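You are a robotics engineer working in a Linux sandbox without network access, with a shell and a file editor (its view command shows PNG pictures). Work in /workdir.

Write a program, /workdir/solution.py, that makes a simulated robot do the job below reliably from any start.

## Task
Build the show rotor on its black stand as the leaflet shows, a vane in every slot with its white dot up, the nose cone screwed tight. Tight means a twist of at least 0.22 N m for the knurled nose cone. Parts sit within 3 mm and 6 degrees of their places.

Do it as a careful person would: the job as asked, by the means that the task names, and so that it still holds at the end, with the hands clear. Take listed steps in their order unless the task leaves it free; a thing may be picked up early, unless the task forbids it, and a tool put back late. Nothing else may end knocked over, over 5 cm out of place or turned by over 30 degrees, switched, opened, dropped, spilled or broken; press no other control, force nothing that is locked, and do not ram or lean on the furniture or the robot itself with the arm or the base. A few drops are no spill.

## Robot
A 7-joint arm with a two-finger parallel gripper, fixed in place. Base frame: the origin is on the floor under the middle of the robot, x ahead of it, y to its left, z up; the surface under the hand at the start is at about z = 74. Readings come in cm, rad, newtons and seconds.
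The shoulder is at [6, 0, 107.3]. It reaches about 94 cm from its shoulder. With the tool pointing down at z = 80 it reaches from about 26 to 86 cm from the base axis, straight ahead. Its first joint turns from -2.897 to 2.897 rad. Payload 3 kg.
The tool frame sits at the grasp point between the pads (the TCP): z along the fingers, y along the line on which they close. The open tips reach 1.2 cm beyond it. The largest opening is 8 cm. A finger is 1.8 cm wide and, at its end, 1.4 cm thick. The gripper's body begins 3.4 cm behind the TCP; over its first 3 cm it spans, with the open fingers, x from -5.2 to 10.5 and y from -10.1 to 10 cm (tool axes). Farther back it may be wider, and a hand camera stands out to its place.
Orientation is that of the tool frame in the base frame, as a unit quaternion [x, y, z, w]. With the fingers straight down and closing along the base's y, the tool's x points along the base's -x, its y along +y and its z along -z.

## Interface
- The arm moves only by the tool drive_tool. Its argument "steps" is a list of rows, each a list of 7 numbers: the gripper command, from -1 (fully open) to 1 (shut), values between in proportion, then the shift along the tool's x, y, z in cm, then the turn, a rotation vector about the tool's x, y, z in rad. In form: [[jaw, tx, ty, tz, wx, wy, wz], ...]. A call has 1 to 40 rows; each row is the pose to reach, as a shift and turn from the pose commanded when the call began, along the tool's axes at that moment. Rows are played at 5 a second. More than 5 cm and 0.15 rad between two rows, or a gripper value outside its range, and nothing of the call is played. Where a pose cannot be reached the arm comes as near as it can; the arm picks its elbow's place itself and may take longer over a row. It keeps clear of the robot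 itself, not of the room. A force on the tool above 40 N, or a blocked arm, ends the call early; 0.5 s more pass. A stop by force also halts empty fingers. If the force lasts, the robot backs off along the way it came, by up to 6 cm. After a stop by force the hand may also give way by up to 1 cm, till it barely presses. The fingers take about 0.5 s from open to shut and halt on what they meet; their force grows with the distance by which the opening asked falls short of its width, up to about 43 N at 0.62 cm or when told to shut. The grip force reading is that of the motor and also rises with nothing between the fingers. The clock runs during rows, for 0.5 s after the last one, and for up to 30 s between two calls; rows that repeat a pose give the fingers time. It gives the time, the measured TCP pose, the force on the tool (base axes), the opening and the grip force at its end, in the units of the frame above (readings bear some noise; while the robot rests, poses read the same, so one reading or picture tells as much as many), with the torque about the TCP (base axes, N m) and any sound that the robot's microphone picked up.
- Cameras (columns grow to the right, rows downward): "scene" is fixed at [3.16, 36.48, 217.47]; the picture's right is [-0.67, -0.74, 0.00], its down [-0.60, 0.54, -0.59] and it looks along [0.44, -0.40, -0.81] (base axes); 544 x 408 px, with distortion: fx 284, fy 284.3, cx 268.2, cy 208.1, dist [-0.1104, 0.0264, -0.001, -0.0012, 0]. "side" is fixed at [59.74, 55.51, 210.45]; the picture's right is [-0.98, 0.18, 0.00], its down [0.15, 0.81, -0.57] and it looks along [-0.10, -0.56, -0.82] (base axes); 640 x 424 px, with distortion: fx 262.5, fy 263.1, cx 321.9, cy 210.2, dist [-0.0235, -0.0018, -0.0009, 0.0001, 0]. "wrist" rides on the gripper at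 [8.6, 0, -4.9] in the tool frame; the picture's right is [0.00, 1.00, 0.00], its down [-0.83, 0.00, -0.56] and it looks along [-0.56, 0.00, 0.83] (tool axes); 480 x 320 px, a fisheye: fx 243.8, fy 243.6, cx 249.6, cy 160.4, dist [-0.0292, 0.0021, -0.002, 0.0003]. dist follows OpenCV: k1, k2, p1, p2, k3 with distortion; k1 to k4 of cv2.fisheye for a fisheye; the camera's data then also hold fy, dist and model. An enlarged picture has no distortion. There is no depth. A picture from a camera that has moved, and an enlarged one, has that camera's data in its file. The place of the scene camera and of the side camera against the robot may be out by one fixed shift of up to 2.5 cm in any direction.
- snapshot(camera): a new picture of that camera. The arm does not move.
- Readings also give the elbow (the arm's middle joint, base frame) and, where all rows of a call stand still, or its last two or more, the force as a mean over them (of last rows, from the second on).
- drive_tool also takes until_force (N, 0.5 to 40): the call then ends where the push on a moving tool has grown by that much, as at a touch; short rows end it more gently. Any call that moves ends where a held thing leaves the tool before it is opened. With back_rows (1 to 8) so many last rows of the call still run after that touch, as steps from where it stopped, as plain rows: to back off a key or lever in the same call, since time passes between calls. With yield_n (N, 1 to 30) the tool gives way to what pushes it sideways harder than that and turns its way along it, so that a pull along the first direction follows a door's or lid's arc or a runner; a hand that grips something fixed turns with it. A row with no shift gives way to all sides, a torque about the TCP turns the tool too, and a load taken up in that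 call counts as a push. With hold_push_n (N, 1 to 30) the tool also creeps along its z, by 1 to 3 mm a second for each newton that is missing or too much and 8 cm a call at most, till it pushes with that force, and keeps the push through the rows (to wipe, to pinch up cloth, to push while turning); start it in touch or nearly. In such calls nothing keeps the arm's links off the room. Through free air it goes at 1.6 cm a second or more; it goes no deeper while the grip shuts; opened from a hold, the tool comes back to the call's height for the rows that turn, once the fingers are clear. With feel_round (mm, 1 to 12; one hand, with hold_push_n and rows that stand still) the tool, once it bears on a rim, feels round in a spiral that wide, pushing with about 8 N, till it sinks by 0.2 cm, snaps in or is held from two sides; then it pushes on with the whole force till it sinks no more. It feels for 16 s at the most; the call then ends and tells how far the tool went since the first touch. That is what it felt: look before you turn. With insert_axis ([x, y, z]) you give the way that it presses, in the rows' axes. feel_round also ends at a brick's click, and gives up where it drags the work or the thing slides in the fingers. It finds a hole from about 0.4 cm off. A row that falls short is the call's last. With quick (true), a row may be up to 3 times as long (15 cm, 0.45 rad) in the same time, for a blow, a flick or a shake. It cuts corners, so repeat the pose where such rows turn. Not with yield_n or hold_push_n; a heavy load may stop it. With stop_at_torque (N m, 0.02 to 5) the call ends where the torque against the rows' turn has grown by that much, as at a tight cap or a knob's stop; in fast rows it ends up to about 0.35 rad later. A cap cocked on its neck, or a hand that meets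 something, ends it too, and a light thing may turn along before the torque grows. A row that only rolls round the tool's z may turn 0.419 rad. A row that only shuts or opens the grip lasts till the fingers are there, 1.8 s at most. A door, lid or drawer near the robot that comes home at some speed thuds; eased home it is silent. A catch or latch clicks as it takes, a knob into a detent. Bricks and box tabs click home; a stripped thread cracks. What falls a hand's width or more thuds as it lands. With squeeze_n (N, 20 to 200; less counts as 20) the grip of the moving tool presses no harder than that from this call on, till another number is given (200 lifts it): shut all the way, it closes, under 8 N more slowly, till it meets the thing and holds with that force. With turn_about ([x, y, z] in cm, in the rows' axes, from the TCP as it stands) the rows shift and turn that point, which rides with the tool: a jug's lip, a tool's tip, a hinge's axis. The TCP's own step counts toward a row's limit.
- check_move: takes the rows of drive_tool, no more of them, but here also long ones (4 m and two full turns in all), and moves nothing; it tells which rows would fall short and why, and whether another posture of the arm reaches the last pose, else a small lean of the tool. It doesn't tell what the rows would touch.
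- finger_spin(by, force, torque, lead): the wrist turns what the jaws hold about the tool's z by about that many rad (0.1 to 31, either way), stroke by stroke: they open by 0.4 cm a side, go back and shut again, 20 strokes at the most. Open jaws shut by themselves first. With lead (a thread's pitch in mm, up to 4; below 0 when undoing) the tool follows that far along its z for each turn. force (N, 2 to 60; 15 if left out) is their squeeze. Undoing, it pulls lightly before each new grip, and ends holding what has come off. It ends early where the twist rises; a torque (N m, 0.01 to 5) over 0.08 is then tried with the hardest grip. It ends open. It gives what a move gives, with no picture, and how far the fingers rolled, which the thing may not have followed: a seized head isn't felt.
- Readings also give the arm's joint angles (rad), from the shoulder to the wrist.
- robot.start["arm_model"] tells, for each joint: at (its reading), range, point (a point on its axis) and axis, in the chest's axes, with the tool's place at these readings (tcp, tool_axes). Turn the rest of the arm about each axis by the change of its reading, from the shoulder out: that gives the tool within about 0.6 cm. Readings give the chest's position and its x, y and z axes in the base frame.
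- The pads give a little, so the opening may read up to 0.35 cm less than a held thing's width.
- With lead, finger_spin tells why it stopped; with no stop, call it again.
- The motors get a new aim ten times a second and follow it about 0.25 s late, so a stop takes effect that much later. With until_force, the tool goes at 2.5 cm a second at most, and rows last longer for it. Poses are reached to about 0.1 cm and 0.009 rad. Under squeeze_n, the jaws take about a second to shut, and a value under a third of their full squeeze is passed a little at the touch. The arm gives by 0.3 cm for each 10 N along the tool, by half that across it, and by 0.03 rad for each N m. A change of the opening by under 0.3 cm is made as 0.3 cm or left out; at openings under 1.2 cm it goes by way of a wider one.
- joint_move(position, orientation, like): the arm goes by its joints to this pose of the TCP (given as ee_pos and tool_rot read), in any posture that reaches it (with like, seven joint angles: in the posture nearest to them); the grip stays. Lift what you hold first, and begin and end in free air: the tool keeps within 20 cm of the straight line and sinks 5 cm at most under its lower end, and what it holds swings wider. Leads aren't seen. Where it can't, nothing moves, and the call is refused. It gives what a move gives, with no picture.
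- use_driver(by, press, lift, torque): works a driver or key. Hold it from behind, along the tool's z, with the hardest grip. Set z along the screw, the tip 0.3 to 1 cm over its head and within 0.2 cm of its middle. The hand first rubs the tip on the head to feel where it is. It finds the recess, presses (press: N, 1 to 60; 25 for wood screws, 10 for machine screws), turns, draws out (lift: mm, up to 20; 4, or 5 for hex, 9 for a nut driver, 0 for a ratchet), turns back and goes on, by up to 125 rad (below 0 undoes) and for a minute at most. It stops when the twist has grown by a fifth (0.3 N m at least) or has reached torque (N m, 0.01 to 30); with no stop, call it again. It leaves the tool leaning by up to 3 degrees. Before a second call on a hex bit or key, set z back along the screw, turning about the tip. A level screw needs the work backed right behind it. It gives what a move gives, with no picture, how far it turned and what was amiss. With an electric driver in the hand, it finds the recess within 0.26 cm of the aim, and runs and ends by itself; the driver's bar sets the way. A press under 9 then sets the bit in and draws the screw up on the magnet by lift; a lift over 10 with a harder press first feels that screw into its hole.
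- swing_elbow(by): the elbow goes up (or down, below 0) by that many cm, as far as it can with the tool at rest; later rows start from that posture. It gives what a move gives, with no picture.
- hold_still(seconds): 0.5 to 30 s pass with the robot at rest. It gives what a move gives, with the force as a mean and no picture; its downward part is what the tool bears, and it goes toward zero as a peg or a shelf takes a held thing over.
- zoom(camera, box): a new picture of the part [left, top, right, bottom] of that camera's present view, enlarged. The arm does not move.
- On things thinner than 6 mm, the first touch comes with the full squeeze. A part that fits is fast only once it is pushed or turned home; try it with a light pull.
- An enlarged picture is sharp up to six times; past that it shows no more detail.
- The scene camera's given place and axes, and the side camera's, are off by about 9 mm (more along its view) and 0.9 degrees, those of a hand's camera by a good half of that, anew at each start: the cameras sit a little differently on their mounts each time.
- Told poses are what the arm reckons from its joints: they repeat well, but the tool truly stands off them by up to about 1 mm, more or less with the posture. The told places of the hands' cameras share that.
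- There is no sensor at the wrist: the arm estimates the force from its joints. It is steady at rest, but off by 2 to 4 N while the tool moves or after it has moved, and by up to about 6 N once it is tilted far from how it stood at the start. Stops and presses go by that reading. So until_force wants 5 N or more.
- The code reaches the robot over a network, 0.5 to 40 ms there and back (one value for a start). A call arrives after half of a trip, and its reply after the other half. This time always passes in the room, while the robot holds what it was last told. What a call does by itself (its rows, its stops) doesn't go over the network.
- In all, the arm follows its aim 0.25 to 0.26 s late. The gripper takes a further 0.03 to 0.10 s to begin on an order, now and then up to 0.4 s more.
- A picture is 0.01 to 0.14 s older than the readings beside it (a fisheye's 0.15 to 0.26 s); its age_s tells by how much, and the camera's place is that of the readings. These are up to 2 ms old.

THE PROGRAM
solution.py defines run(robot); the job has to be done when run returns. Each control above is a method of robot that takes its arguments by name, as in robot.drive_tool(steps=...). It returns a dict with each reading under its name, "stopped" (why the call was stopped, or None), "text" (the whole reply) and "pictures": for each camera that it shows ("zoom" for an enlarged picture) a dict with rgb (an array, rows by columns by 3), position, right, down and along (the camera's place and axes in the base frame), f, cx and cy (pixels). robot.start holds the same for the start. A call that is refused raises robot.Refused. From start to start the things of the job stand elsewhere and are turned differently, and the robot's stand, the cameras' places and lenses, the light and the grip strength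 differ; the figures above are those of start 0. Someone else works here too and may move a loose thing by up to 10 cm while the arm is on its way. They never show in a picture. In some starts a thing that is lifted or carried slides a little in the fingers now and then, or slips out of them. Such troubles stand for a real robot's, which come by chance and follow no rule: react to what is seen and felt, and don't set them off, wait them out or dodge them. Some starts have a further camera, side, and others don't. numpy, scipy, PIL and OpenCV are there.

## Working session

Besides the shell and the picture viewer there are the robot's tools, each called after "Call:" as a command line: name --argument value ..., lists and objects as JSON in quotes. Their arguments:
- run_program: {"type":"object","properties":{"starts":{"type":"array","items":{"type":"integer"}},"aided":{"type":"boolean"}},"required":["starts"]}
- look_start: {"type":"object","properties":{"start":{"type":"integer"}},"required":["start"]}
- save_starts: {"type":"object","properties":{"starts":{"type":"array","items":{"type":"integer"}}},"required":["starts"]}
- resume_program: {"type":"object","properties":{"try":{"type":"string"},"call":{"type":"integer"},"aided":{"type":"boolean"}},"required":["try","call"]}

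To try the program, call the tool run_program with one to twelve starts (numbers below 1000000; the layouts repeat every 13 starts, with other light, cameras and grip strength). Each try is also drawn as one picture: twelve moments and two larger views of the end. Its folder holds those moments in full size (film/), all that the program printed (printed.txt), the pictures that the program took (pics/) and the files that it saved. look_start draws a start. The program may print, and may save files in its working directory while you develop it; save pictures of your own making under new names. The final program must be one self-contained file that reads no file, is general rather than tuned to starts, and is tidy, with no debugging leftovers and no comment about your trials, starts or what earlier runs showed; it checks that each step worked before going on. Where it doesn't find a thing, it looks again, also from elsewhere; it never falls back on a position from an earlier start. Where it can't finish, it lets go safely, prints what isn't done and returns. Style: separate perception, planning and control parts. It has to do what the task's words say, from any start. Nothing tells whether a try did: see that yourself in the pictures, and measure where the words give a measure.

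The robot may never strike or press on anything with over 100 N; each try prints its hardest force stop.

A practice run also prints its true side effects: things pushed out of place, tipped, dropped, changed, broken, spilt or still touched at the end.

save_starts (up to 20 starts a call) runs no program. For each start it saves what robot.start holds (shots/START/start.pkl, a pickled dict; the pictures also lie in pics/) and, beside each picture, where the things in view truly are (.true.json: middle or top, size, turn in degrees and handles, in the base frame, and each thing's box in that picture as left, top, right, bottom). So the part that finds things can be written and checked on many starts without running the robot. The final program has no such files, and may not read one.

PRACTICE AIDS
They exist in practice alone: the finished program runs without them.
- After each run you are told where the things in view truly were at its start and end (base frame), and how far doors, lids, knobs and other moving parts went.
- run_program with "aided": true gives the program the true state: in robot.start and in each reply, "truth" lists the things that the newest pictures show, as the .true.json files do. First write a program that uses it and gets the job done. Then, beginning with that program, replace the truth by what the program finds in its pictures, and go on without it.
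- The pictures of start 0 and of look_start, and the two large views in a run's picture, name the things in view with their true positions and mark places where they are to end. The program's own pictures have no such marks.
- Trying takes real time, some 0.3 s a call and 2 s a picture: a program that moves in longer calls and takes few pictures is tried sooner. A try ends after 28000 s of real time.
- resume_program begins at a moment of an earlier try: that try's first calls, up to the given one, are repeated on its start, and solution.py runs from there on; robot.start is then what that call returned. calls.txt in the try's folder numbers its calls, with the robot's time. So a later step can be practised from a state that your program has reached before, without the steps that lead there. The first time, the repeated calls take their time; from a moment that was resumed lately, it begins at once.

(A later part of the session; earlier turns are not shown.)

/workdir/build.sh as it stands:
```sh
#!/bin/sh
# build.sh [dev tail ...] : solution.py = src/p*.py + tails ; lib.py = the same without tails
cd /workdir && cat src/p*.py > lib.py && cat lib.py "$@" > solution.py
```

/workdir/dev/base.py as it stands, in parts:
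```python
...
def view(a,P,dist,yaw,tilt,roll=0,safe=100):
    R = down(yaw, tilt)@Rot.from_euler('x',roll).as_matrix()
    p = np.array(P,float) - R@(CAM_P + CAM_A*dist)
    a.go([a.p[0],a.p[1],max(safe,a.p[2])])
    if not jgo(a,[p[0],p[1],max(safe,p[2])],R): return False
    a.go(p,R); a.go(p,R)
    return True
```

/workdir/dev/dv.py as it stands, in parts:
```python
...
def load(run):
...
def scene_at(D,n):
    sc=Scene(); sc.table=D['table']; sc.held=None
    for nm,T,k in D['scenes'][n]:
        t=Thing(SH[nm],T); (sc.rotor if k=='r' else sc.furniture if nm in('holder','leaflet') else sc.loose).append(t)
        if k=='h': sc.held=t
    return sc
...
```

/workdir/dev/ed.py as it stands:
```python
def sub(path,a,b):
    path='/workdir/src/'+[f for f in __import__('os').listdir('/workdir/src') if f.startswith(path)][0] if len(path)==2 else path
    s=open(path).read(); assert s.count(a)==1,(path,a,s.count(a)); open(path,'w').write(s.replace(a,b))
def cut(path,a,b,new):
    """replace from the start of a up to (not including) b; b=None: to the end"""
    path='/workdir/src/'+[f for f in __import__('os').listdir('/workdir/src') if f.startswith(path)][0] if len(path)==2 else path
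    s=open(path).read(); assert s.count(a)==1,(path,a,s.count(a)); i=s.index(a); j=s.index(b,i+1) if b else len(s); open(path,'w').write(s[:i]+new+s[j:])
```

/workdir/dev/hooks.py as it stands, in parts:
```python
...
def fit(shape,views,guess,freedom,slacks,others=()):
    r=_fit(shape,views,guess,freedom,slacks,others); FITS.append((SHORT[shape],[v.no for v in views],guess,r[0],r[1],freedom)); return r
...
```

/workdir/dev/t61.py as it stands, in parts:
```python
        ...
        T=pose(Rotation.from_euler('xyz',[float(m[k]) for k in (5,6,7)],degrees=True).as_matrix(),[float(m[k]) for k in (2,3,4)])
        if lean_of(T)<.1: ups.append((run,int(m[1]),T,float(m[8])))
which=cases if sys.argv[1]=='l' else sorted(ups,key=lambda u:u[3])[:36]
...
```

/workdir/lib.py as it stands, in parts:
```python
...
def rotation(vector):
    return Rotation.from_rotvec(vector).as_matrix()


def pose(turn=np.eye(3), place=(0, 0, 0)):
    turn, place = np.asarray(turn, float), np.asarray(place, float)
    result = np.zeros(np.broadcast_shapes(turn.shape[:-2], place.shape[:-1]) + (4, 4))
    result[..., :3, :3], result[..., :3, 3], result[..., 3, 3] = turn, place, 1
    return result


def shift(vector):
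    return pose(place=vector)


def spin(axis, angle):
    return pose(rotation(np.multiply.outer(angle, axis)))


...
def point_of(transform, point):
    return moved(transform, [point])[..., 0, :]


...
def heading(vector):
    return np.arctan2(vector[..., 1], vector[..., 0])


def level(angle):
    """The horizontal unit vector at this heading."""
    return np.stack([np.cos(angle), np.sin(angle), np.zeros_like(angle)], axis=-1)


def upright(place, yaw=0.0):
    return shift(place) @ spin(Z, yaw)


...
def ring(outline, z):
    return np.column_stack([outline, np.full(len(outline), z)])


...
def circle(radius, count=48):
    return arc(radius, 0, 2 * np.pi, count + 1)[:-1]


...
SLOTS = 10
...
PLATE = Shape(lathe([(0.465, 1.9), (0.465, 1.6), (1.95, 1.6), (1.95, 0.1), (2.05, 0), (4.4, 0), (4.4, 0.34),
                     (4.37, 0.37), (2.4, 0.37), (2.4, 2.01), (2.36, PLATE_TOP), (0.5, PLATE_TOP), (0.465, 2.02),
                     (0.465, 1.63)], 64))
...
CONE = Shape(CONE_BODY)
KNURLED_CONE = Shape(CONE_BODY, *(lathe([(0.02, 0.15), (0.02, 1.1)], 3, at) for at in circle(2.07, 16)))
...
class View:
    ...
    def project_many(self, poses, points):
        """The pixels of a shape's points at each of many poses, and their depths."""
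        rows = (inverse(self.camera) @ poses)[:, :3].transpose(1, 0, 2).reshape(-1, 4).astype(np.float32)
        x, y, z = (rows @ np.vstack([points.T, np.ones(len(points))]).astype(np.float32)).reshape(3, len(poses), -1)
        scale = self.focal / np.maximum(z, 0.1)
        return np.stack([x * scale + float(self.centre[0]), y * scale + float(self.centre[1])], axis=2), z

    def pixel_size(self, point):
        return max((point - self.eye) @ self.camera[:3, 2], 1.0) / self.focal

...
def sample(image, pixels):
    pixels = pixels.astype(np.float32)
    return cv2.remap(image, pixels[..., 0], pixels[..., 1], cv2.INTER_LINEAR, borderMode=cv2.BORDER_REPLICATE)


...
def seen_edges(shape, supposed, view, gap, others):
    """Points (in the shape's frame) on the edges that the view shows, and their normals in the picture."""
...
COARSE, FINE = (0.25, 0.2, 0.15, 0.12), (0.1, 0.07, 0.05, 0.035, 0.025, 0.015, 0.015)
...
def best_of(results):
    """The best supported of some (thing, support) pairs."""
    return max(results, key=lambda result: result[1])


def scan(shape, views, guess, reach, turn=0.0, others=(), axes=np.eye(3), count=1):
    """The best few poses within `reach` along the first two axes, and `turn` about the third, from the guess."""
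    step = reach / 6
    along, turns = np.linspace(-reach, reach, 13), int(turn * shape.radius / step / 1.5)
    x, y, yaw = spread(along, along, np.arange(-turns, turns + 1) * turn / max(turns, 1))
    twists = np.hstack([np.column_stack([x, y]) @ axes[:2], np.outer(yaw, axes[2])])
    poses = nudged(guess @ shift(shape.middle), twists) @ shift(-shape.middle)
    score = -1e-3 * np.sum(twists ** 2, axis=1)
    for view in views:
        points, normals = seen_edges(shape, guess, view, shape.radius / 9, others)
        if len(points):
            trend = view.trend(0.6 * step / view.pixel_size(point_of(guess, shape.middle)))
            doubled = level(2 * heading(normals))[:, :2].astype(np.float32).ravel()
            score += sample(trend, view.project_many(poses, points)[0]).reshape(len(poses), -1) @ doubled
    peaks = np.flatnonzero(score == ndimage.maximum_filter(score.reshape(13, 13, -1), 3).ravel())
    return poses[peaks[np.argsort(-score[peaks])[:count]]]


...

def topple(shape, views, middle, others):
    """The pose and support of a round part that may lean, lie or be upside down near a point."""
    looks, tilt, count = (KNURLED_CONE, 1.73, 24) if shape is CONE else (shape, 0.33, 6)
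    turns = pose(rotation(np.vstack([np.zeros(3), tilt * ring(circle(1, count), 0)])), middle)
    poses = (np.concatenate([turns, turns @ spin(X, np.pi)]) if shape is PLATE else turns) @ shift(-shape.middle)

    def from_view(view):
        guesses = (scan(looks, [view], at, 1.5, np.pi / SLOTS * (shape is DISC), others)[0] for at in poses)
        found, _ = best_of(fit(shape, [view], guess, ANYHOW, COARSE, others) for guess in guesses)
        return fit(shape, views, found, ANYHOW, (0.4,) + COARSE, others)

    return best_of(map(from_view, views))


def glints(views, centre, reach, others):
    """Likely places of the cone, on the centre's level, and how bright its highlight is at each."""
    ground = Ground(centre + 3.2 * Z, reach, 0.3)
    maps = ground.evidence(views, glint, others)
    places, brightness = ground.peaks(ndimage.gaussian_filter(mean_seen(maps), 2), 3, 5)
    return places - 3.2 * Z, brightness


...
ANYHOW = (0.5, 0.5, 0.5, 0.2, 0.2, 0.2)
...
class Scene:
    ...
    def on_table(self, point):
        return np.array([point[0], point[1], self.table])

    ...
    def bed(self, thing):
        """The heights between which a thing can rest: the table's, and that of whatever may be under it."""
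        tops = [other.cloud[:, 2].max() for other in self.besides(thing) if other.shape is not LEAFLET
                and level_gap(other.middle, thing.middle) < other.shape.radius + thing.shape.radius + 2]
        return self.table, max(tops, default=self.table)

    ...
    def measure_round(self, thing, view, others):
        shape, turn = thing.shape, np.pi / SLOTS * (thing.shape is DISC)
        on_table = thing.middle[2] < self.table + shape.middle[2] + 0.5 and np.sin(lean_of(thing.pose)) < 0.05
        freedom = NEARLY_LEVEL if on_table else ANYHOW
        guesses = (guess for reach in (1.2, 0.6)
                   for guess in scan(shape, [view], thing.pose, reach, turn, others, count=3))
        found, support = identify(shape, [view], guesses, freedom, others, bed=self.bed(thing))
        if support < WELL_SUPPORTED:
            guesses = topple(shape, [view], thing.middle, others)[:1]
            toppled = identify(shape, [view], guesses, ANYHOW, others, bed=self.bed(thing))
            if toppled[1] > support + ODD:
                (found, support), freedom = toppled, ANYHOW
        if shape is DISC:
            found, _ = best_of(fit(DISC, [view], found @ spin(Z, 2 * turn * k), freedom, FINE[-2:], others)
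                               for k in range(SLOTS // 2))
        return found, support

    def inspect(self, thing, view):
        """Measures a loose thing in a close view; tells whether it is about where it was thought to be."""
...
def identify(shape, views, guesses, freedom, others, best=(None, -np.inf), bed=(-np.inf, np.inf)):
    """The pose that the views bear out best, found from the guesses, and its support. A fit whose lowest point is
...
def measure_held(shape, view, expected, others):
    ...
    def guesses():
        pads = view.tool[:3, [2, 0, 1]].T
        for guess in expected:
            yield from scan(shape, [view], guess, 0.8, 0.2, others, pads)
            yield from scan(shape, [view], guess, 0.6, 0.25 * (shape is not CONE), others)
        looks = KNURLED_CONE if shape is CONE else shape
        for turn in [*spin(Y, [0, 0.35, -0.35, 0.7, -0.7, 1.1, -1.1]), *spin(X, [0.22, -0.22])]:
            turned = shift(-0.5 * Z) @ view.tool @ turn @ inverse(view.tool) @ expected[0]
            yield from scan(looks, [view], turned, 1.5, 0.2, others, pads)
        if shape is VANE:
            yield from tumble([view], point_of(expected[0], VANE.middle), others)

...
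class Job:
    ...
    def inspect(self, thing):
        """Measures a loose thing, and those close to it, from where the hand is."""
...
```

```bash
cd /workdir/dev; sed -i "s/float(m\[8\])))/float(re.findall(r'\\\\d\\\\.\\\\d+',m[8])[-1])))/" t61.py; grep -n "m\[8\]" t61.py; timeout 570 python3 t61.py l > /tmp/l.txt & timeout 570 python3 t61.py u > /tmp/u.txt; wait; cat /tmp/l.txt; echo; cat /tmp/u.txt
```

```text
13:        if lean_of(T)<.1: ups.append((run,int(m[1]),T,float(re.findall(r'\d\.\d+',m[8])[-1])))
0 022_start30 12 true 0.61 0.31 0.28 | 0.20  || up 0.42 0.22 0.21 | 0.29 a 1.8  || top 0.60 0.31 0.26 | 0.17 a 0.0
1 022_start30 29 true 0.60 0.35 0.26 | 0.27  || up 0.34 0.09 0.08 | 0.17 a 1.7  || top 0.60 0.34 0.26 | 0.26 a 0.0
2 022_start30 30 true 0.52 0.26 0.25 | 0.08  || up 0.43 0.20 0.18 | 0.25 a 1.7  || top 0.45 0.21 0.19 | 0.25 a 1.7
3 022_start30 50 true 0.68 0.40 0.34 | 0.35  || up 0.39 0.06 0.07 | 0.23 a 1.7  || top 0.69 0.40 0.34 | 0.38 a 0.0
4 022_start30 51 true 0.60 0.28 0.26 | 0.11  || up 0.47 0.23 0.22 | 0.28 a 1.7  || top 0.55 0.29 0.26 | 0.16 a 0.0
5 022_start30 69 true 0.65 0.29 0.26 | 0.19  || up 0.40 0.19 0.18 | 0.21 a 1.7  || top 0.64 0.32 0.28 | 0.17 a 0.0
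6 022_start30 124 true 0.65 0.37 0.30 | 0.28  || up 0.42 0.11 0.10 | 0.23 a 1.7  || top 0.66 0.37 0.30 | 0.28 a 0.0
7 023_start30 12 true 0.65 0.35 0.26 | 0.29  || up 0.42 0.22 0.20 | 0.27 a 1.7  || top 0.65 0.35 0.25 | 0.29 a 0.0
8 023_start30 15 true 0.67 0.36 0.28 | 0.24  || up 0.44 0.20 0.17 | 0.26 a 1.7  || top 0.67 0.30 0.25 | 0.22 a 0.0
9 023_start30 18 true 0.68 0.31 0.24 | 0.24  || up 0.41 0.14 0.12 | 0.25 a 1.7  || top 0.68 0.30 0.25 | 0.24 a 0.0
10 023_start30 19 true 0.68 0.37 0.31 | 0.31  || up 0.50 0.26 0.23 | 0.34 a 1.7  || top 0.68 0.40 0.34 | 0.31 a 0.0
11 023_start30 22 true 0.72 0.37 0.31 | 0.32  || up 0.35 0.10 0.07 | 0.17 a 1.7  || top 0.70 0.36 0.31 | 0.31 a 0.0
12 023_start30 25 true 0.57 0.28 0.24 | 0.17  || up 0.45 0.32 0.29 | 0.33 a 1.7  || top 0.55 0.34 0.30 | 0.18 a 0.0
13 023_start30 26 true 0.63 0.38 0.32 | 0.39  || up 0.33 0.11 0.10 | 0.18 a 1.7  || top 0.67 0.40 0.35 | 0.39 a 0.0
14 023_start30 30 true 0.62 0.28 0.24 | 0.17  || up 0.42 0.11 0.10 | 0.22 a 1.7  || top 0.65 0.35 0.30 | 0.28 a 0.0
15 023_start30 31 true 0.67 0.40 0.32 | 0.35  || up 0.32 0.13 0.11 | 0.18 a 1.7  || top 0.69 0.40 0.31 | 0.32 a 0.0
16 023_start30 43 true 0.75 0.32 0.24 | 0.30  || up 0.40 0.15 0.14 | 0.22 a 1.7  || top 0.75 0.33 0.26 | 0.29 a 0.0
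17 032_start30 39 true 0.64 0.32 0.25 | 0.24  || up 0.29 0.10 0.07 | 0.13 a 1.7  || top 0.63 0.32 0.26 | 0.23 a 0.0
18 032_start30 42 true 0.78 0.35 0.26 | 0.36  || up 0.44 0.21 0.21 | 0.29 a 1.7  || top 0.78 0.35 0.26 | 0.35 a 0.0
19 044_start49 182 true 0.55 0.24 0.17 | 0.20  || up 0.35 0.11 0.11 | 0.16 a 1.8  || top 0.55 0.23 0.17 | 0.19 a 0.0
20 044_start49 185 true 0.48 0.21 0.18 | 0.07  || up 0.37 0.10 0.08 | 0.18 a 1.7  || top 0.44 0.19 0.17 | 0.06 a 0.0
21 044_start49 186 true 0.75 0.26 0.15 | 0.29  || up 0.33 0.11 0.10 | 0.16 a 1.7  || top 0.75 0.24 0.15 | 0.28 a 0.0
22 044_start49 198 true 0.62 0.29 0.21 | 0.21  || up 0.37 0.09 0.06 | 0.10 a 1.7  || top 0.61 0.29 0.22 | 0.20 a 0.0
23 044_start49 212 true 0.51 0.24 0.20 | 0.14  || up 0.27 0.05 0.04 | 0.09 a 1.7  || top 0.52 0.22 0.17 | 0.15 a 0.0
24 044_start49 225 true 0.50 0.23 0.20 | 0.13  || up 0.29 0.04 0.03 | 0.09 a 1.7  || top 0.51 0.23 0.19 | 0.13 a 0.0
25 044_start49 272 true 0.56 0.24 0.19 | 0.11  || up 0.35 0.09 0.07 | 0.13 a 1.7  || top 0.53 0.22 0.18 | 0.12 a 0.0

0 044_start42 104 true 0.57 0.12 0.10 | 0.16  || up 0.57 0.12 0.10 | 0.16 a 0.0  || top 0.57 0.15 0.10 | 0.15 a 0.0
1 021_start28 114 true 0.66 0.15 0.08 | 0.14  || up 0.66 0.15 0.08 | 0.14 a 0.0  || top 0.66 0.14 0.08 | 0.13 a 0.0
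2 034_start33 127 true 0.69 0.16 0.11 | 0.20  || up 0.71 0.17 0.12 | 0.20 a 0.0  || top 0.43 0.15 0.10 | 0.19 a 0.5
3 021_start27 121 true 0.70 0.17 0.12 | 0.19  || up 0.71 0.17 0.12 | 0.19 a 0.0  || top 0.71 0.17 0.12 | 0.19 a 0.0
4 022_start30 128 true 0.71 0.20 0.15 | 0.29  || up 0.79 0.21 0.13 | 0.30 a 0.0  || top 0.79 0.19 0.13 | 0.24 a 0.0
5 021_start29 109 true 0.72 0.20 0.14 | 0.22  || up 0.72 0.22 0.15 | 0.23 a 0.0  || top 0.73 0.19 0.14 | 0.22 a 0.0
6 044_start50 101 true 0.72 0.18 0.09 | 0.19  || up 0.72 0.18 0.09 | 0.21 a 0.0  || top 0.72 0.18 0.09 | 0.20 a 0.0
7 034_start32 104 true 0.73 0.19 0.11 | 0.21  || up 0.73 0.18 0.11 | 0.21 a 0.0  || top 0.73 0.18 0.11 | 0.21 a 0.0
8 044_start45 140 true 0.73 0.19 0.14 | 0.23  || up 0.73 0.21 0.15 | 0.22 a 0.0  || top 0.74 0.21 0.15 | 0.22 a 0.0
9 044_start46 133 true 0.73 0.14 0.07 | 0.15  || up 0.65 0.12 0.06 | 0.13 a 0.0  || top 0.65 0.11 0.06 | 0.16 a 0.0
10 044_start51 150 true 0.73 0.23 0.16 | 0.26  || up 0.73 0.23 0.16 | 0.26 a 0.0  || top 0.73 0.23 0.16 | 0.25 a 0.0
11 034_start34 105 true 0.74 0.20 0.12 | 0.25  || up 0.75 0.19 0.12 | 0.24 a 0.0  || top 0.76 0.20 0.12 | 0.26 a 0.0
12 044_start44 115 true 0.75 0.21 0.13 | 0.24  || up 0.75 0.21 0.13 | 0.24 a 0.0  || top 0.76 0.21 0.13 | 0.23 a 0.0
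13 044_start49 275 true 0.75 0.21 0.13 | 0.25  || up 0.75 0.21 0.13 | 0.26 a 0.0  || top 0.76 0.21 0.13 | 0.25 a 0.0
14 021_start31 181 true 0.76 0.22 0.13 | 0.24  || up 0.77 0.22 0.13 | 0.24 a 0.0  || top 0.77 0.21 0.13 | 0.26 a 0.0
15 020_start6 236 true 0.78 0.21 0.14 | 0.24  || up 0.78 0.23 0.14 | 0.24 a 0.0  || top 0.78 0.21 0.14 | 0.27 a 0.0
16 034_start38 138 true 0.78 0.31 0.23 | 0.32  || up 0.77 0.32 0.23 | 0.34 a 0.0  || top 0.79 0.29 0.23 | 0.32 a 0.0
17 020_start2 413 true 0.79 0.29 0.21 | 0.31  || up 0.79 0.28 0.21 | 0.31 a 0.0  || top 0.79 0.29 0.21 | 0.33 a 0.0
18 034_start36 142 true 0.79 0.24 0.17 | 0.30  || up 0.79 0.23 0.16 | 0.26 a 0.0  || top 0.79 0.21 0.16 | 0.28 a 0.0
19 034_start41 103 true 0.79 0.25 0.15 | 0.28  || up 0.79 0.25 0.15 | 0.29 a 0.0  || top 0.79 0.25 0.15 | 0.29 a 0.0
20 044_start47 122 true 0.79 0.26 0.19 | 0.33  || up 0.78 0.25 0.18 | 0.33 a 0.0  || top 0.79 0.25 0.19 | 0.32 a 0.0
21 044_start48 159 true 0.80 0.24 0.16 | 0.25  || up 0.80 0.23 0.16 | 0.25 a 0.0  || top 0.80 0.24 0.16 | 0.27 a 0.0
22 020_start4 301 true 0.81 0.35 0.23 | 0.39  || up 0.81 0.34 0.23 | 0.40 a 0.0  || top 0.81 0.33 0.22 | 0.40 a 0.0
23 023_start30 115 true 0.81 0.35 0.25 | 0.38  || up 0.80 0.35 0.25 | 0.36 a 0.0  || top 0.80 0.35 0.25 | 0.35 a 0.0
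24 044_start43 123 true 0.81 0.33 0.25 | 0.39  || up 0.81 0.30 0.23 | 0.36 a 0.0  || top 0.81 0.32 0.24 | 0.38 a 0.0
25 044_start53 92 true 0.81 0.26 0.18 | 0.26  || up 0.81 0.26 0.19 | 0.27 a 0.0  || top 0.82 0.26 0.18 | 0.31 a 0.0
26 021_start30 110 true 0.82 0.32 0.24 | 0.35  || up 0.82 0.31 0.23 | 0.37 a 0.0  || top 0.82 0.32 0.23 | 0.36 a 0.0
27 034_start37 111 true 0.83 0.28 0.19 | 0.29  || up 0.83 0.27 0.19 | 0.32 a 0.0  || top 0.84 0.27 0.19 | 0.32 a 0.0
28 034_start39 116 true 0.83 0.30 0.22 | 0.32  || up 0.83 0.27 0.20 | 0.35 a 0.0  || top 0.83 0.27 0.20 | 0.34 a 0.0
29 021_start26 118 true 0.84 0.30 0.22 | 0.38  || up 0.85 0.28 0.21 | 0.36 a 0.0  || top 0.85 0.29 0.22 | 0.36 a 0.0
30 032_start30 45 true 0.84 0.32 0.24 | 0.38  || up 0.84 0.30 0.23 | 0.37 a 0.0  || top 0.84 0.30 0.23 | 0.37 a 0.0
31 033_start30 30 true 0.84 0.34 0.24 | 0.39  || up 0.84 0.35 0.24 | 0.36 a 0.0  || top 0.84 0.35 0.24 | 0.36 a 0.0
32 034_start35 132 true 0.84 0.35 0.24 | 0.37  || up 0.84 0.34 0.24 | 0.40 a 0.0  || top 0.84 0.36 0.24 | 0.40 a 0.0
33 044_start52 108 true 0.84 0.33 0.23 | 0.38  || up 0.84 0.34 0.23 | 0.40 a 0.0  || top 0.85 0.34 0.23 | 0.39 a 0.0
```

```bash
cd /workdir/dev; grep -ln "find_at_rotor\|astray\|find_parts\|topple" *.py; ls -la /tmp/*.pkl; for f in $(grep -ln "find_at_rotor\|astray=\|find_parts" t*.py | tail -4); do echo "== $f"; cat $f; done
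```

```text
fake.py
sol_011.py
t10.py
t27.py
t41.py
t44.py
t46.py
t50.py
t59.py
t60.py
tail_collect.py
tail_e1.py
tail_e2.py
-rw-r--r-- 1 agent agent      278 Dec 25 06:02 /tmp/cone3_18.pkl
-rw-r--r-- 1 agent agent      278 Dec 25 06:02 /tmp/cone3_19.pkl
-rw-r--r-- 1 agent agent      278 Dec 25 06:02 /tmp/cone3_20.pkl
-rw-r--r-- 1 agent agent      278 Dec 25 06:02 /tmp/cone5_18.pkl
-rw-r--r-- 1 agent agent      278 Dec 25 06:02 /tmp/cone5_19.pkl
-rw-r--r-- 1 agent agent      278 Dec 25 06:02 /tmp/cone5_20.pkl
-rw-r--r-- 1 agent agent      278 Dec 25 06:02 /tmp/cone7_18.pkl
-rw-r--r-- 1 agent agent      278 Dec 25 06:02 /tmp/cone7_19.pkl
-rw-r--r-- 1 agent agent      278 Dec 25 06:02 /tmp/cone7_20.pkl
-rw-r--r-- 1 agent agent      278 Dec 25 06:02 /tmp/cone9_18.pkl
-rw-r--r-- 1 agent agent      278 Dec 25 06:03 /tmp/cone9_19.pkl
-rw-r--r-- 1 agent agent      278 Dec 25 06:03 /tmp/cone9_20.pkl
-rw-r--r-- 1 agent agent     5402 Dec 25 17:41 /tmp/cones.pkl
-rw-r--r-- 1 agent agent 11713197 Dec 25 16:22 /tmp/dots.pkl
-rw-r--r-- 1 agent agent     2838 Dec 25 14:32 /tmp/fake12_1.pkl
-rw-r--r-- 1 agent agent     3003 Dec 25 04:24 /tmp/fake1_11.pkl
-rw-r--r-- 1 agent agent     3003 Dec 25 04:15 /tmp/fake1_4.pkl
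-rw-r--r-- 1 agent agent     3003 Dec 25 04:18 /tmp/fake1_7.pkl
-rw-r--r-- 1 agent agent     3003 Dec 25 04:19 /tmp/fake1_8.pkl
-rw-r--r-- 1 agent agent     3003 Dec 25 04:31 /tmp/fake2_10.pkl
-rw-r--r-- 1 agent agent     3037 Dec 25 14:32 /tmp/lost.pkl
== t50.py
"""finding flipped plates"""
from dv import *
for run in sys.argv[1:]:
    D,L=load(run)
    cases=D['truth'] if 'truth' in D else [(dict(centre=[63.6,27,75],tilt=180),3,9,13,13)]
    for t,n0,n1,n2,n3 in cases:
        sc=scene_at(D,n0); close=[L[k] for k in range(n0,n1)]; wide=[L[k] for k in range(n1,n2)]; c=np.array(t['centre']); sc.loose=[]; ctr=sc.on_table(sc.stand.middle)
        def rep(nm,f):
            t0=time.time(); th,s=f(); print('  ',nm,'%.2f'%s,th and 'err %.1f lean %.0f'%(np.linalg.norm(th.middle-c),np.degrees(lean_of(th.pose))),'%.0fs'%(time.time()-t0),flush=True); return th
        print(run,c,t['tilt'],len(close),len(wide))
        up=rep('plain',lambda:sc.find_round(PLATE,wide,ctr,55)); rep('rotor',lambda:sc.find_at_rotor(PLATE,close)); th=rep('astray',lambda:sc.find_round(PLATE,wide,ctr,55,True))
        for k in range(n2,n3):
            for g in (up,th):
                x=Thing(PLATE,g.pose); rep('inspect',lambda:(lambda r:(Thing(PLATE,r[0]),r[1]))(sc.measure_round(x,L[k],sc.near(x,8))))
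== tail_collect.py
def run(robot):
    j=Job(robot); sc=j.scene
    try:
        TAG[0]='first'; j.find_stand(); TAG[0]='survey'; V=j.survey(); j.lens.balance(V)
        t=time.process_time(); sc.find_furniture(V); t1=time.process_time()-t
        TAG[0]='cal'; sup=j.calibrate(); print('cal %.2f'%sup,show(sc.stand.pose),show(inverse(Lens(robot.start['pictures']['wrist']).mount)@j.lens.mount))
        t=time.process_time(); sc.find_furniture(V); sc.find_parts(V,[DISC,PLATE,CONE]+[VANE]*10); print([NAMES[t.shape][0] for t in sc.things],'%.1f %.1f'%(t1,time.process_time()-t))
        if abs(robot.start['ee_pos'][0]-42.92)<0.5:
            for th in sc.things:
                if th.shape in (PLATE,CONE) or th is sc.furniture[1] or th.shape is LEAFLET:
                    TAG[0]=NAMES[th.shape]; r=th.shape.radius; b=j.bearing(th.middle)+np.pi
                    for turn,pitch in ((0,0.5),(0,-0.55),(0.9,-0.1),(-0.9,-0.4),(-0.5,0.2),(1.2,-0.6)):
                        try:
                            T=viewpoint(j.lens,th.middle,max(25,1.9*r),b+turn,pitch)
                            if j.space().room([T],padded_hand(8))<1.5: continue
                            j.travel(T); j.look(th.middle,min(r,r*0.8+0.6))
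                        except Setback as e: print(e)
    finally: dump(j,robot)
== tail_e1.py
def run(robot):
    j=Job(robot); sc=j.scene; arm=j.arm
    try:
        TAG[0]='first'; j.find_stand(); TAG[0]='survey'; V=j.survey(); j.lens.balance(V)
        sc.find_furniture(V); TAG[0]='cal'; sup=j.calibrate(); print('cal %.2f'%sup,show(sc.stand.pose))
        sc.find_furniture(V); sc.find_parts(V,[DISC,PLATE,CONE]+[VANE]*10); print(''.join(NAMES[t.shape][0] for t in sc.things))
        for shape in [DISC,VANE,VANE,VANE]:
            TAG[0]=NAMES[shape]
            th=min([t for t in sc.loose if t.shape is shape],key=lambda t:np.linalg.norm(t.middle-sc.stand.middle))
            seats=j.seats(shape); j.pick(th,seats)
            if not fit_to_mount(shape,j.grip):
                print('detour'); j.set_down(); j.pick(th,seats)
            plan=plan_seat(j.kinematics,j.space(th),shape,j.grip,seats,arm.width)
            clear={DISC:6.0,VANE:2.15}[shape]
            goal=j.line_up(plan,clear); print(' base',show(FITS[-1][3]),FITS[-1][4],'corr',difference(goal,arm.aim))
            arm.line(goal,shift(-(clear+0.1)*Z)@goal,step=0.4,until_force=10)
            j.check_grip(radius=5); print(' part',show(th.pose),'rel seat',show(inverse(plan.tool@j.grip)@th.pose) if 0 else '', show(inverse(sc.rotor[0].pose)@th.pose))
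            j.let_go(); v=j.look(sc.stand.middle+2*Z,7)
            th.pose,sup=fit(shape,[v],th.pose,IN_HAND,COARSE+FINE,sc.rotor); sc.loose.remove(th); sc.rotor.append(th)
            if shape is VANE:
                d,s2=fit(DISC,[v],sc.rotor[1].pose,ON_STAND,FINE,[t for t in sc.rotor if t.shape is not DISC]); print(' after',show(inverse(d@spin(Z,np.pi/5*(len(sc.rotor)-3)))@th.pose),sup,s2)
            else: print(' after',show(inverse(sc.stand.pose)@th.pose),sup)
    except Setback: traceback.print_exc(limit=-2,file=__import__('sys').stdout)
    finally: dump(j,robot,fits=FITS)
== tail_e2.py
def run(robot):
    j=Job(robot); sc=j.scene; arm=j.arm
    try:
        TAG[0]='first'; j.find_stand(); TAG[0]='survey'; V=j.survey(); j.lens.balance(V)
        sc.find_furniture(V); TAG[0]='cal'; sup=j.calibrate(); print('cal %.2f'%sup,show(sc.stand.pose))
        sc.find_furniture(V); sc.find_parts(V,[DISC,PLATE,CONE]+[VANE]*10); print(''.join(NAMES[t.shape][0] for t in sc.things))
        TAG[0]='conelook'
        for shape in (CONE,PLATE):
          c=[t for t in sc.loose if t.shape is shape][0]; inward=j.bearing(c.middle)+np.pi
          for turn,pitch,dist in [(0,0.0,18),(0.8,-0.3,18),(-0.8,0.5,15),(-1.2,-0.2,18)]:
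            try: j.travel(viewpoint(j.lens,c.middle,dist,inward+turn,pitch,0.0)@shift(X*1.5)); j.look(c.middle,shape.radius+0.5)
            except Setback as e: print(e)
        for shape in [DISC,VANE,VANE,VANE,VANE]:
            TAG[0]=NAMES[shape]
            seats=j.seats(shape)
            cands=[t for t in sc.loose if t.shape is shape and (shape is not VANE or np.linalg.norm(t.middle-sc.stand.middle)>17)]
            th=min(cands,key=lambda t:np.linalg.norm(t.middle-sc.stand.middle))
            j.pick(th,seats)
            if not fit_to_mount(shape,j.grip):
                print('detour'); j.set_down(); j.pick(th,seats)
            plan=plan_seat(j.kinematics,j.space(th),shape,j.grip,seats,arm.width)
            clear={DISC:6.0,VANE:2.15}[shape]
            goal=j.line_up(plan,clear); print(' base',show(FITS[-1][3]),FITS[-1][4],'corr',difference(goal,arm.aim))
            arm.line(goal,shift(-(clear+0.1)*Z)@goal,step=0.4,until_force=10)
            j.check_grip(radius=5); print(' part',show(inverse(sc.rotor[0].pose)@th.pose))
            j.let_go(); v=j.look(sc.stand.middle+2*Z,7)
            th.pose,sup=fit(shape,[v],th.pose,IN_HAND,COARSE+FINE,sc.rotor); sc.loose.remove(th); sc.rotor.append(th)
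            if shape is VANE:
                d,s2=fit(DISC,[v],sc.rotor[1].pose,ON_STAND,FINE,[t for t in sc.rotor if t.shape is not DISC]); print(' after',show(inverse(d@spin(Z,np.pi/5*(len(sc.rotor)-3)))@th.pose),sup,s2)
            else: print(' after',show(inverse(sc.stand.pose)@th.pose),sup)
    except Setback: traceback.print_exc(limit=-2,file=__import__('sys').stdout)
    finally: dump(j,robot,fits=FITS)
```

```bash
cd /workdir/dev; for f in t41.py t44.py t46.py; do echo "== $f"; cat $f; done; ls ../runs | tr '\n' ' ' | cut -c1-2500; grep -n "topple" hooks.py fake.py; python3 - <<'E'
import pickle,glob
for f in sorted(glob.glob('/workdir/runs/*/log.pkl')):
    import sys; sys.path.insert(0,'/workdir')
    try:
        D=pickle.load(open(f,'rb'))
        if 'truth' in D: print(f,len(D['truth']))
    except Exception as e: pass
E
```

```text
== t41.py
from dv import *
for s in map(int,sys.argv[1:]):
    D,L=load(f'019_start{s}')
    for name,t,n0,n1,n2 in D['truth'][:1]:
        if name!='cone': continue
        sh=SH[name]; sc=scene_at(D,n1); sc.loose=[x for x in sc.loose if x.shape is not CONE]; V=[L[n] for n in range(n0,n0+4)]; c=np.array(t['centre']); out=[]
        P,M=glints(V,sc.on_table(sc.stand.middle),55,sc.things); others=[o for o in sc.things if o.shape is not HOLDER]
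        for p,m in zip(P,M):
            near=[v for v in V if v.shows(p[None])[0]]; t0=time.time()
            u=max(fit(CONE,near,g,ON_TABLE,COARSE,others)[1] for g in scan(CONE,near,upright(p),1.2,0,count=2)); f,su=topple(CONE,near,p+CONE.middle,others)
            print(s,(p-c)[:2].round(),len(near),'glint %.2f up %.2f top %.2f tilt %.0f z %.1f %.0fs'%(m,u,su,np.degrees(lean_of(f)),point_of(f,CONE.middle)[2]-c[2],time.time()-t0))
== t44.py
"""replays the stock-taking surveys of a stress run"""
from dv import *
import re
run=sys.argv[1]; mode=sys.argv[2]; D,L=load(run); txt=open(f'runs/{run}/dev.txt').read().split('\n'); k0=None
for i,l in enumerate(txt):
    m=re.search(r'#(\d+) MOUNTED',l)
    if m: k0=int(m.group(1))
    m=re.search(r'survey #(\d+)',l)
    if not m or k0 is None or (len(sys.argv)>3 and m.group(1) not in sys.argv[3:]): continue
    n=int(m.group(1)); V=[L[k] for k in range(k0+1,n+1)]; close=[v for v in V if v.tool[2,3]<D['table']+37 and v.no<k0+7 and abs(v.tool[2,2]+np.cos(.05))>.003]; wide=[v for v in V if v not in close]
    sc=scene_at(D,min(n+1,len(L)-1)); sc.furniture=sc.furniture; wanted=ORDER[len(sc.rotor)-1:]; old=list(sc.loose); t0=time.time()
    if mode=='v':
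        sc.loose=[]; sc.find_vanes(wide,close,wanted.count(VANE))
        print(n,len(close),len(sc.loose),wanted.count(VANE),' '.join('(%.0f,%.0f%s)'%(*t.middle[:2],',z%.1f*'%t.middle[2] if t.measured else '') for t in sc.loose),'%.0fs'%(time.time()-t0))
    else:
        for sh in (CONE,PLATE):
            if sh in wanted:
                sc.loose=[t for t in old if t.shape is not sh]; t0=time.time(); t,s=sc.find_at_rotor(sh,close); print(n,NAMES[sh],'%.2f'%s,t and (t.middle-sc.on_table(sc.stand.middle)).round(1),t and np.degrees(lean_of(t.pose)).round(),'%.0fs'%(time.time()-t0),flush=True)
== t46.py
"""scores of the cone in stock-taking surveys"""
from dv import *
import re
run=sys.argv[1]; D,L=load(run); txt=open(f'runs/{run}/dev.txt').read().split('\n'); k0=None
for i,l in enumerate(txt):
    m=re.search(r'#(\d+) MOUNTED',l)
    if m: k0=int(m.group(1))
    m=re.search(r'survey #(\d+)',l)
    if not m or k0 is None or (len(sys.argv)>2 and m.group(1) not in sys.argv[2:]): continue
    n=int(m.group(1)); V=[L[k] for k in range(k0+1,n+1)]; close=[v for v in V if v.tool[2,3]<D['table']+37 and v.no<k0+7 and abs(v.tool[2,2]+np.cos(.05))>.003]; wide=[v for v in V if v not in close]
    sc=scene_at(D,min(n+1,len(L)-1)); sc.loose=[]; t0=time.time()
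    tr=np.array(re.search(r'\[ *([-\d. ]+)\] tilt',txt[i+1]).group(1).split(),float); tilt=re.search(r'tilt (\d+)',txt[i+1]).group(1)
    out=f'{n} wide {len(wide)} shown {sum(v.shows(tr[None])[0] for v in wide)} tilt {tilt}:'
    for astray in (False,True):
        t,s=sc.find_round(CONE,wide,sc.on_table(sc.stand.middle),55,astray); out+=f'  {s:.2f} err {np.linalg.norm(t.middle-tr):.1f} {time.time()-t0:.0f}s'
    print(out,flush=True)
002_start0 003_start0 004_start0 005_start0 006_start13 007_start1 007_start10 007_start11 007_start12 007_start2 007_start3 007_start4 007_start5 007_start6 007_start7 007_start8 007_start9 008_start5 009_start5 010_start0 011_start0 012_start0 013_start0 014_start1 014_start10 014_start11 014_start12 014_start2 014_start3 014_start4 014_start5 014_start6 014_start7 014_start8 014_start9 015_start14 015_start15 015_start16 015_start17 015_start18 015_start19 015_start20 015_start21 015_start22 015_start23 015_start24 015_start25 016_start22 017_start22 018_start22 019_start1 019_start11 019_start3 019_start5 019_start7 019_start9 020_start2 020_start4 020_start6 021_start26 021_start27 021_start28 021_start29 021_start30 021_start31 022_start30 023_start30 024_start30 025_start30 026_start30 027_start30 028_start30 029_start30 030_start30 031_start30 032_start30 033_start30 034_start32 034_start33 034_start34 034_start35 034_start36 034_start37 034_start38 034_start39 034_start40 034_start41 035_start40 036_start40 037_start40 038_start40 039_start40 040_start40 041_start40 042_start40 043_start40 044_start42 044_start43 044_start44 044_start45 044_start46 044_start47 044_start48 044_start49 044_start50 044_start51 044_start52 044_start53 
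/workdir/runs/007_start1/log.pkl 13
/workdir/runs/007_start10/log.pkl 13
/workdir/runs/007_start11/log.pkl 13
/workdir/runs/007_start12/log.pkl 13
/workdir/runs/007_start2/log.pkl 13
/workdir/runs/007_start3/log.pkl 13
/workdir/runs/007_start4/log.pkl 13
/workdir/runs/007_start5/log.pkl 13
/workdir/runs/007_start6/log.pkl 13
/workdir/runs/007_start7/log.pkl 13
/workdir/runs/007_start8/log.pkl 13
/workdir/runs/007_start9/log.pkl 13
/workdir/runs/008_start5/log.pkl 14
/workdir/runs/019_start1/log.pkl 1
/workdir/runs/019_start11/log.pkl 0
/workdir/runs/019_start3/log.pkl 2
/workdir/runs/019_start5/log.pkl 2
/workdir/runs/019_start7/log.pkl 3
/workdir/runs/019_start9/log.pkl 3
/workdir/runs/025_start30/log.pkl 0
/workdir/runs/026_start30/log.pkl 1
/workdir/runs/027_start30/log.pkl 2
/workdir/runs/028_start30/log.pkl 1
```

```bash
cd /workdir; PYTHONPATH=dev:$PYTHONPATH python3 - <<'E'
from ed import *
cut('p4','def topple(','def glints(','''def with_texture(shape):
    """The shape with the fine edges that tell how it is turned, but are too many to fit."""
    return KNURLED_CONE if shape is CONE else shape


def toppled_fits(shape, view, middle, others, count=1):
    """Rough fits of a round part that may lean, lie or be upside down near a point; `count` for each way."""
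    tilt, ways = (1.73, 24) if shape is CONE else (0.33, 6)
    turns = pose(rotation(np.vstack([np.zeros(3), tilt * ring(circle(1, ways), 0)])), middle)
    for at in (np.concatenate([turns, turns @ spin(X, np.pi)]) if shape is PLATE else turns) @ shift(-shape.middle):
        for guess in scan(with_texture(shape), [view], at, 1.5, np.pi / SLOTS * (shape is DISC), others, count=count):
            yield fit(shape, [view], guess, ANYHOW, COARSE, others)


def topple(shape, views, middle, others):
    """The pose and support of such a part in several views."""
    guesses = (best_of(toppled_fits(shape, view, middle, others))[0] for view in views)
    return best_of(fit(shape, views, guess, ANYHOW, (0.4,) + COARSE, others) for guess in guesses)


''')
sub('p4','''            guesses = topple(shape, [view], thing.middle, others)[:1]
            toppled = identify(shape, [view], guesses, ANYHOW, others, bed=self.bed(thing))
''','''            guesses = [guess for guess, _ in toppled_fits(shape, view, thing.middle, others, count=2)]
            guesses.sort(key=lambda guess: -agreement(with_texture(shape), guess, view, others))
            toppled = identify(shape, [view], guesses[:5], ANYHOW, others, bed=self.bed(thing))
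''')
sub('p4','''        looks = KNURLED_CONE if shape is CONE else shape
''','')
sub('p4','yield from scan(looks, [view], turned, 1.5, 0.2, others, pads)','yield from scan(with_texture(shape), [view], turned, 1.5, 0.2, others, pads)')
sub('p3','''def scan(shape, views, guess,''','''def agreements(shape, supposed, poses, view, gap, blur, others):
    """For poses near the supposed one, how well the picture's edges run along each of the shape's edge points."""
    points, normals = seen_edges(shape, supposed, view, gap, others)
    if not len(points):
        return np.zeros((len(poses), 0))
    trend = view.trend(blur / view.pixel_size(point_of(supposed, shape.middle)))
    doubled = level(2 * heading(normals))[:, :2].astype(np.float32)
    return np.einsum("ijk,jk->ij", sample(trend, view.project_many(poses, points)[0]), doubled)


def agreement(shape, supposed, view, others):
    """How well the picture's edges run along those of the shape at this pose."""
    at_points = agreements(shape, supposed, supposed[None], view, shape.radius / 14, 0.08, others)
    return at_points.sum() / (at_points.size + 10)


def scan(shape, views, guess,''')
sub('p3','''        points, normals = seen_edges(shape, guess, view, shape.radius / 9, others)
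        if len(points):
            trend = view.trend(0.6 * step / view.pixel_size(point_of(guess, shape.middle)))
            doubled = level(2 * heading(normals))[:, :2].astype(np.float32).ravel()
            score += sample(trend, view.project_many(poses, points)[0]).reshape(len(poses), -1) @ doubled
''','''        score += agreements(shape, guess, poses, view, shape.radius / 9, 0.6 * step, others).sum(axis=1)
''')
E
./build.sh dev/hooks.py; cd dev; cat > t62.py <<'E'
from dv import *
cases=[c for i,c in enumerate(pickle.load(open('/tmp/cones.pkl','rb'))) if i not in (14,18)]
rng=np.random.default_rng(0); bad=[]; t0=time.time(); k=0
for i,(run,n,T,s) in enumerate(cases):
    D,L=load(run); v=L[n]
    for rep in range(3):
        sc=scene_at(D,n); me=[t for t in sc.loose if t.shape is CONE][0]
        me.pose=upright(sc.on_table(point_of(T,CONE.middle))+np.r_[rng.normal(size=2)*.7,.2]); ok=sc.inspect(me,v); k+=1
        d=np.linalg.norm(me.middle-point_of(T,CONE.middle)); a=np.arccos(np.clip(me.pose[:3,2]@T[:3,2],-1,1))
        if not ok or d>.7 or a>.25: bad.append(f'{i}{"W" if ok else "n"}')
print(len(bad),'/',k,bad,'%.1fs'%((time.time()-t0)/k),flush=True)
E
timeout 560 python3 t62.py & timeout 560 python3 t50.py 026 027 028; wait
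```

```text
026 [51.8 39.6 75. ] 180 5 4
   plain 0.34 err 0.4 lean 0 2s
   rotor 0.35 err 21.6 lean 157 58s
   astray 0.76 err 0.2 lean 179 26s
   inspect 0.81 err 0.1 lean 180 5s
   inspect 0.81 err 0.1 lean 180 0s
   inspect 0.79 err 0.1 lean 179 6s
   inspect 0.80 err 0.2 lean 179 0s
   inspect 0.81 err 0.2 lean 180 5s
   inspect 0.81 err 0.2 lean 180 0s
027 [60.7 48.  75.3] 4 5 4
   plain 0.76 err 0.5 lean 0 1s
   rotor 0.35 err 40.8 lean 21 47s
   astray 0.75 err 0.6 lean 4 23s
   inspect 0.77 err 0.1 lean 4 0s
   inspect 0.77 err 0.1 lean 4 0s
   inspect 0.78 err 0.2 lean 4 0s
   inspect 0.80 err 0.1 lean 4 0s
   inspect 0.77 err 0.1 lean 3 0s
   inspect 0.80 err 0.1 lean 4 0s
027 [58.3 38.4 75. ] 180 5 4
   plain 0.39 err 11.1 lean 0 1s
   rotor 0.33 err 19.8 lean 161 41s
   astray 0.75 err 0.3 lean 179 20s
   inspect 0.35 err 11.4 lean 0 4s
   inspect 0.79 err 0.2 lean 180 0s
   inspect 0.16 err 10.2 lean 1 3s
   inspect 0.79 err 0.2 lean 179 0s
   inspect 0.00 err 11.1 lean 0 4s
   inspect 0.80 err 0.2 lean 180 0s
028 [62.9 29.2 75. ] 180 5 4
   plain 0.39 err 0.8 lean 0 1s
12 / 78 ['2W', '4W', '4W', '4W', '12W', '12W', '20W', '20n', '21W', '23n', '24n', '25W'] 3.6s
   rotor 0.80 err 0.3 lean 179 44s
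   astray 0.66 err 0.3 lean 178 22s
   inspect 0.77 err 0.1 lean 179 6s
   inspect 0.76 err 0.1 lean 179 0s
   inspect 0.86 err 0.1 lean 179 6s
   inspect 0.86 err 0.1 lean 179 0s
   inspect 0.82 err 0.3 lean 180 5s
   inspect 0.82 err 0.3 lean 179 0s
```

```bash
cd /workdir; grep -n "#1[789][0-9]\|#2[0-9][0-9]\|Setback" runs/044_start49/dev.txt | cut -c1-190 | tail -75; cat runs/044_start49/printed.txt | tail -20
```

```text
187:[818]  #170 inspect cone True 66.53 29.27 74.25 0.6 -0.9 -2.8 sup 0.69
188:[825]  #171 grip 0.07 0.10 1.40 -0.1 -1.2 -147.4 w 3.93 sup 0.65 z 7.03
190:[827] !! #171 the arm did not arrive (the held thing left the tool) <carry travel swing expect> 0.65
191:[831]  #172 MOUNTED 13 NO sup 0.29>0.57(13)
192:[831]  #172 MOUNTED 13 NO sup 0.29>0.57(26)
193:[853] !! #177 a viewpoint is out of reach <persist take_stock face_rotor travel> 
194:[861] survey #181 c(58,40) l(72,67) h(70,40) h(44,66)
195:[894]  #182 inspect cone True 56.05 38.93 76.56 -106.1 37.1 -62.2 sup 0.54>0.75(60)
197:[915]  #183 grip -0.34 -0.80 1.82 -93.1 19.2 172.2 w 4.26 sup 0.31>0.52(26) z 9.23
199:[926]  #184 grip -0.38 -0.79 1.83 -92.7 19.2 171.2 w 4.22 sup 0.58 z 6.27
200:[941]  #185 inspect cone True 29.12 46.72 76.04 97.5 1.0 20.1 sup 0.29>0.66(59)
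202:[952]  #186 inspect cone True 29.16 46.48 76.31 98.8 3.9 20.8 sup 0.75
205:[958] !! #186 the arm did not arrive (stopped in row 5: the held thing left the tool) <pick withdraw expect> 0.75
206:[965]  #187 MOUNTED 13 NO sup 0.23>0.72(5)
207:[965]  #187 MOUNTED 13 NO sup 0.23>0.73(16)
208:[1000] survey #197 c(33,47) l(72,67) h(44,66) h(70,40)
209:[1007]  #198 inspect cone True 34.80 47.04 76.38 127.5 -73.7 -108.3 sup 0.31>0.83(57)
212:[1016] !! #198 the arm did not arrive (stopped in row 4: the held thing left the tool) <pick withdraw expect> 0.31>0.83(57)
213:[1021]  #199 MOUNTED 13 NO sup 0.20>0.44(13)
214:[1021]  #199 MOUNTED 13 NO sup 0.20>0.59(26)
215:[1056] survey #211 c(36,48) l(72,67) h(44,66) h(70,40)
216:[1064]  #212 inspect cone False 35.57 47.62 74.24 -0.0 0.0 1.0 sup 0.25>0.60(57)
217:[1064] !! #212 the nose cone is not where it was <pick approach inspect> 
218:[1073]  #213 MOUNTED 13 NO sup 0.35>0.59(13)
219:[1073]  #213 MOUNTED 13 NO sup 0.35>0.59(26)
220:[1093] !! #218 a viewpoint is out of reach <persist take_stock face_rotor travel> 
221:[1104] survey #224 c(36,48) l(72,67) h(44,66) h(70,40)
222:[1109]  #225 inspect cone False 35.64 47.63 74.25 0.0 0.0 -1.4 sup 0.23>0.61(57)
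223:[1109] !! #225 the nose cone is not where it was <pick approach inspect> 
224:[1115]  #226 MOUNTED 13 NO sup 0.37>0.70(6)
225:[1115]  #226 MOUNTED 13 NO sup 0.37>0.70(12)
226:[1226] survey #248 c(52,75) l(72,67) h(44,66) h(70,40)
228:[1226] !! #248 no part can be taken <advance mount fetch choose> 
229:[1261]  #249 MOUNTED 13 NO sup 0.20>0.60(13)
230:[1261]  #249 MOUNTED 13 NO sup 0.20>0.60(26)
231:[1375] survey #271 c(35,47) l(72,67) h(44,66) h(70,40)
232:[1410]  #272 inspect cone True 36.57 47.63 76.09 -119.2 -74.8 133.3 sup 0.37>0.64(58)
234:[1419]  #273 grip -0.43 0.05 1.18 -0.5 54.8 -14.3 w 3.93 sup 0.58>0.58(26) z 9.38
236:[1431]  #274 grip -0.42 0.06 1.35 -0.1 56.7 -13.6 w 3.89 sup 0.61 z 4.86
237:[1443]  #275 inspect cone True 29.41 46.01 74.37 1.0 -0.3 1.2 sup 0.75
238:[1449]  #276 grip 0.04 0.17 1.54 -0.1 -0.7 -121.0 w 3.89 sup 0.67 z 7.02
239:[1452]  #277 grip 0.05 0.17 1.55 0.2 -0.6 -121.7 w 3.89 sup 0.68 z 13.39
240:[1454]  #278 grip 0.04 0.16 1.56 0.3 -0.7 -121.5 w 3.89 sup 0.71 z 11.27
243:[1456]  #279 grip 0.05 0.18 1.58 0.3 -0.1 -121.2 w 3.89 sup 0.71 z 10.50
247:[1630]  #280 MOUNTED 13 yes sup 0.69
Setback: the arm did not arrive (the held thing left the tool).
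Setback: the arm did not arrive (stopped in row 5: the held thing left the tool).
Setback: the arm did not arrive (the held thing left the tool).
Setback: the arm did not arrive (the held thing left the tool).
Setback: the arm did not arrive (stopped in row 5: the held thing left the tool).
Setback: the arm did not arrive (stopped in row 4: the held thing left the tool).
Setback: the nose cone is not where it was.
Setback: the nose cone is not where it was.
Setback: no part can be taken.
The rotor is built and its nose cone is tight.
```

```bash
cd /workdir/dev; (timeout 570 python3 fake.py 0.3 11 0 1 2 3 4 5 6 > /tmp/fa.txt 2>&1 &  timeout 570 python3 fake.py 0.3 12 7 8 9 10 11 12 > /tmp/fb.txt 2>&1; wait); tail -20 /tmp/fa.txt /tmp/fb.txt | cut -c1-200
```

```text
tail: option used in invalid context -- 2
```

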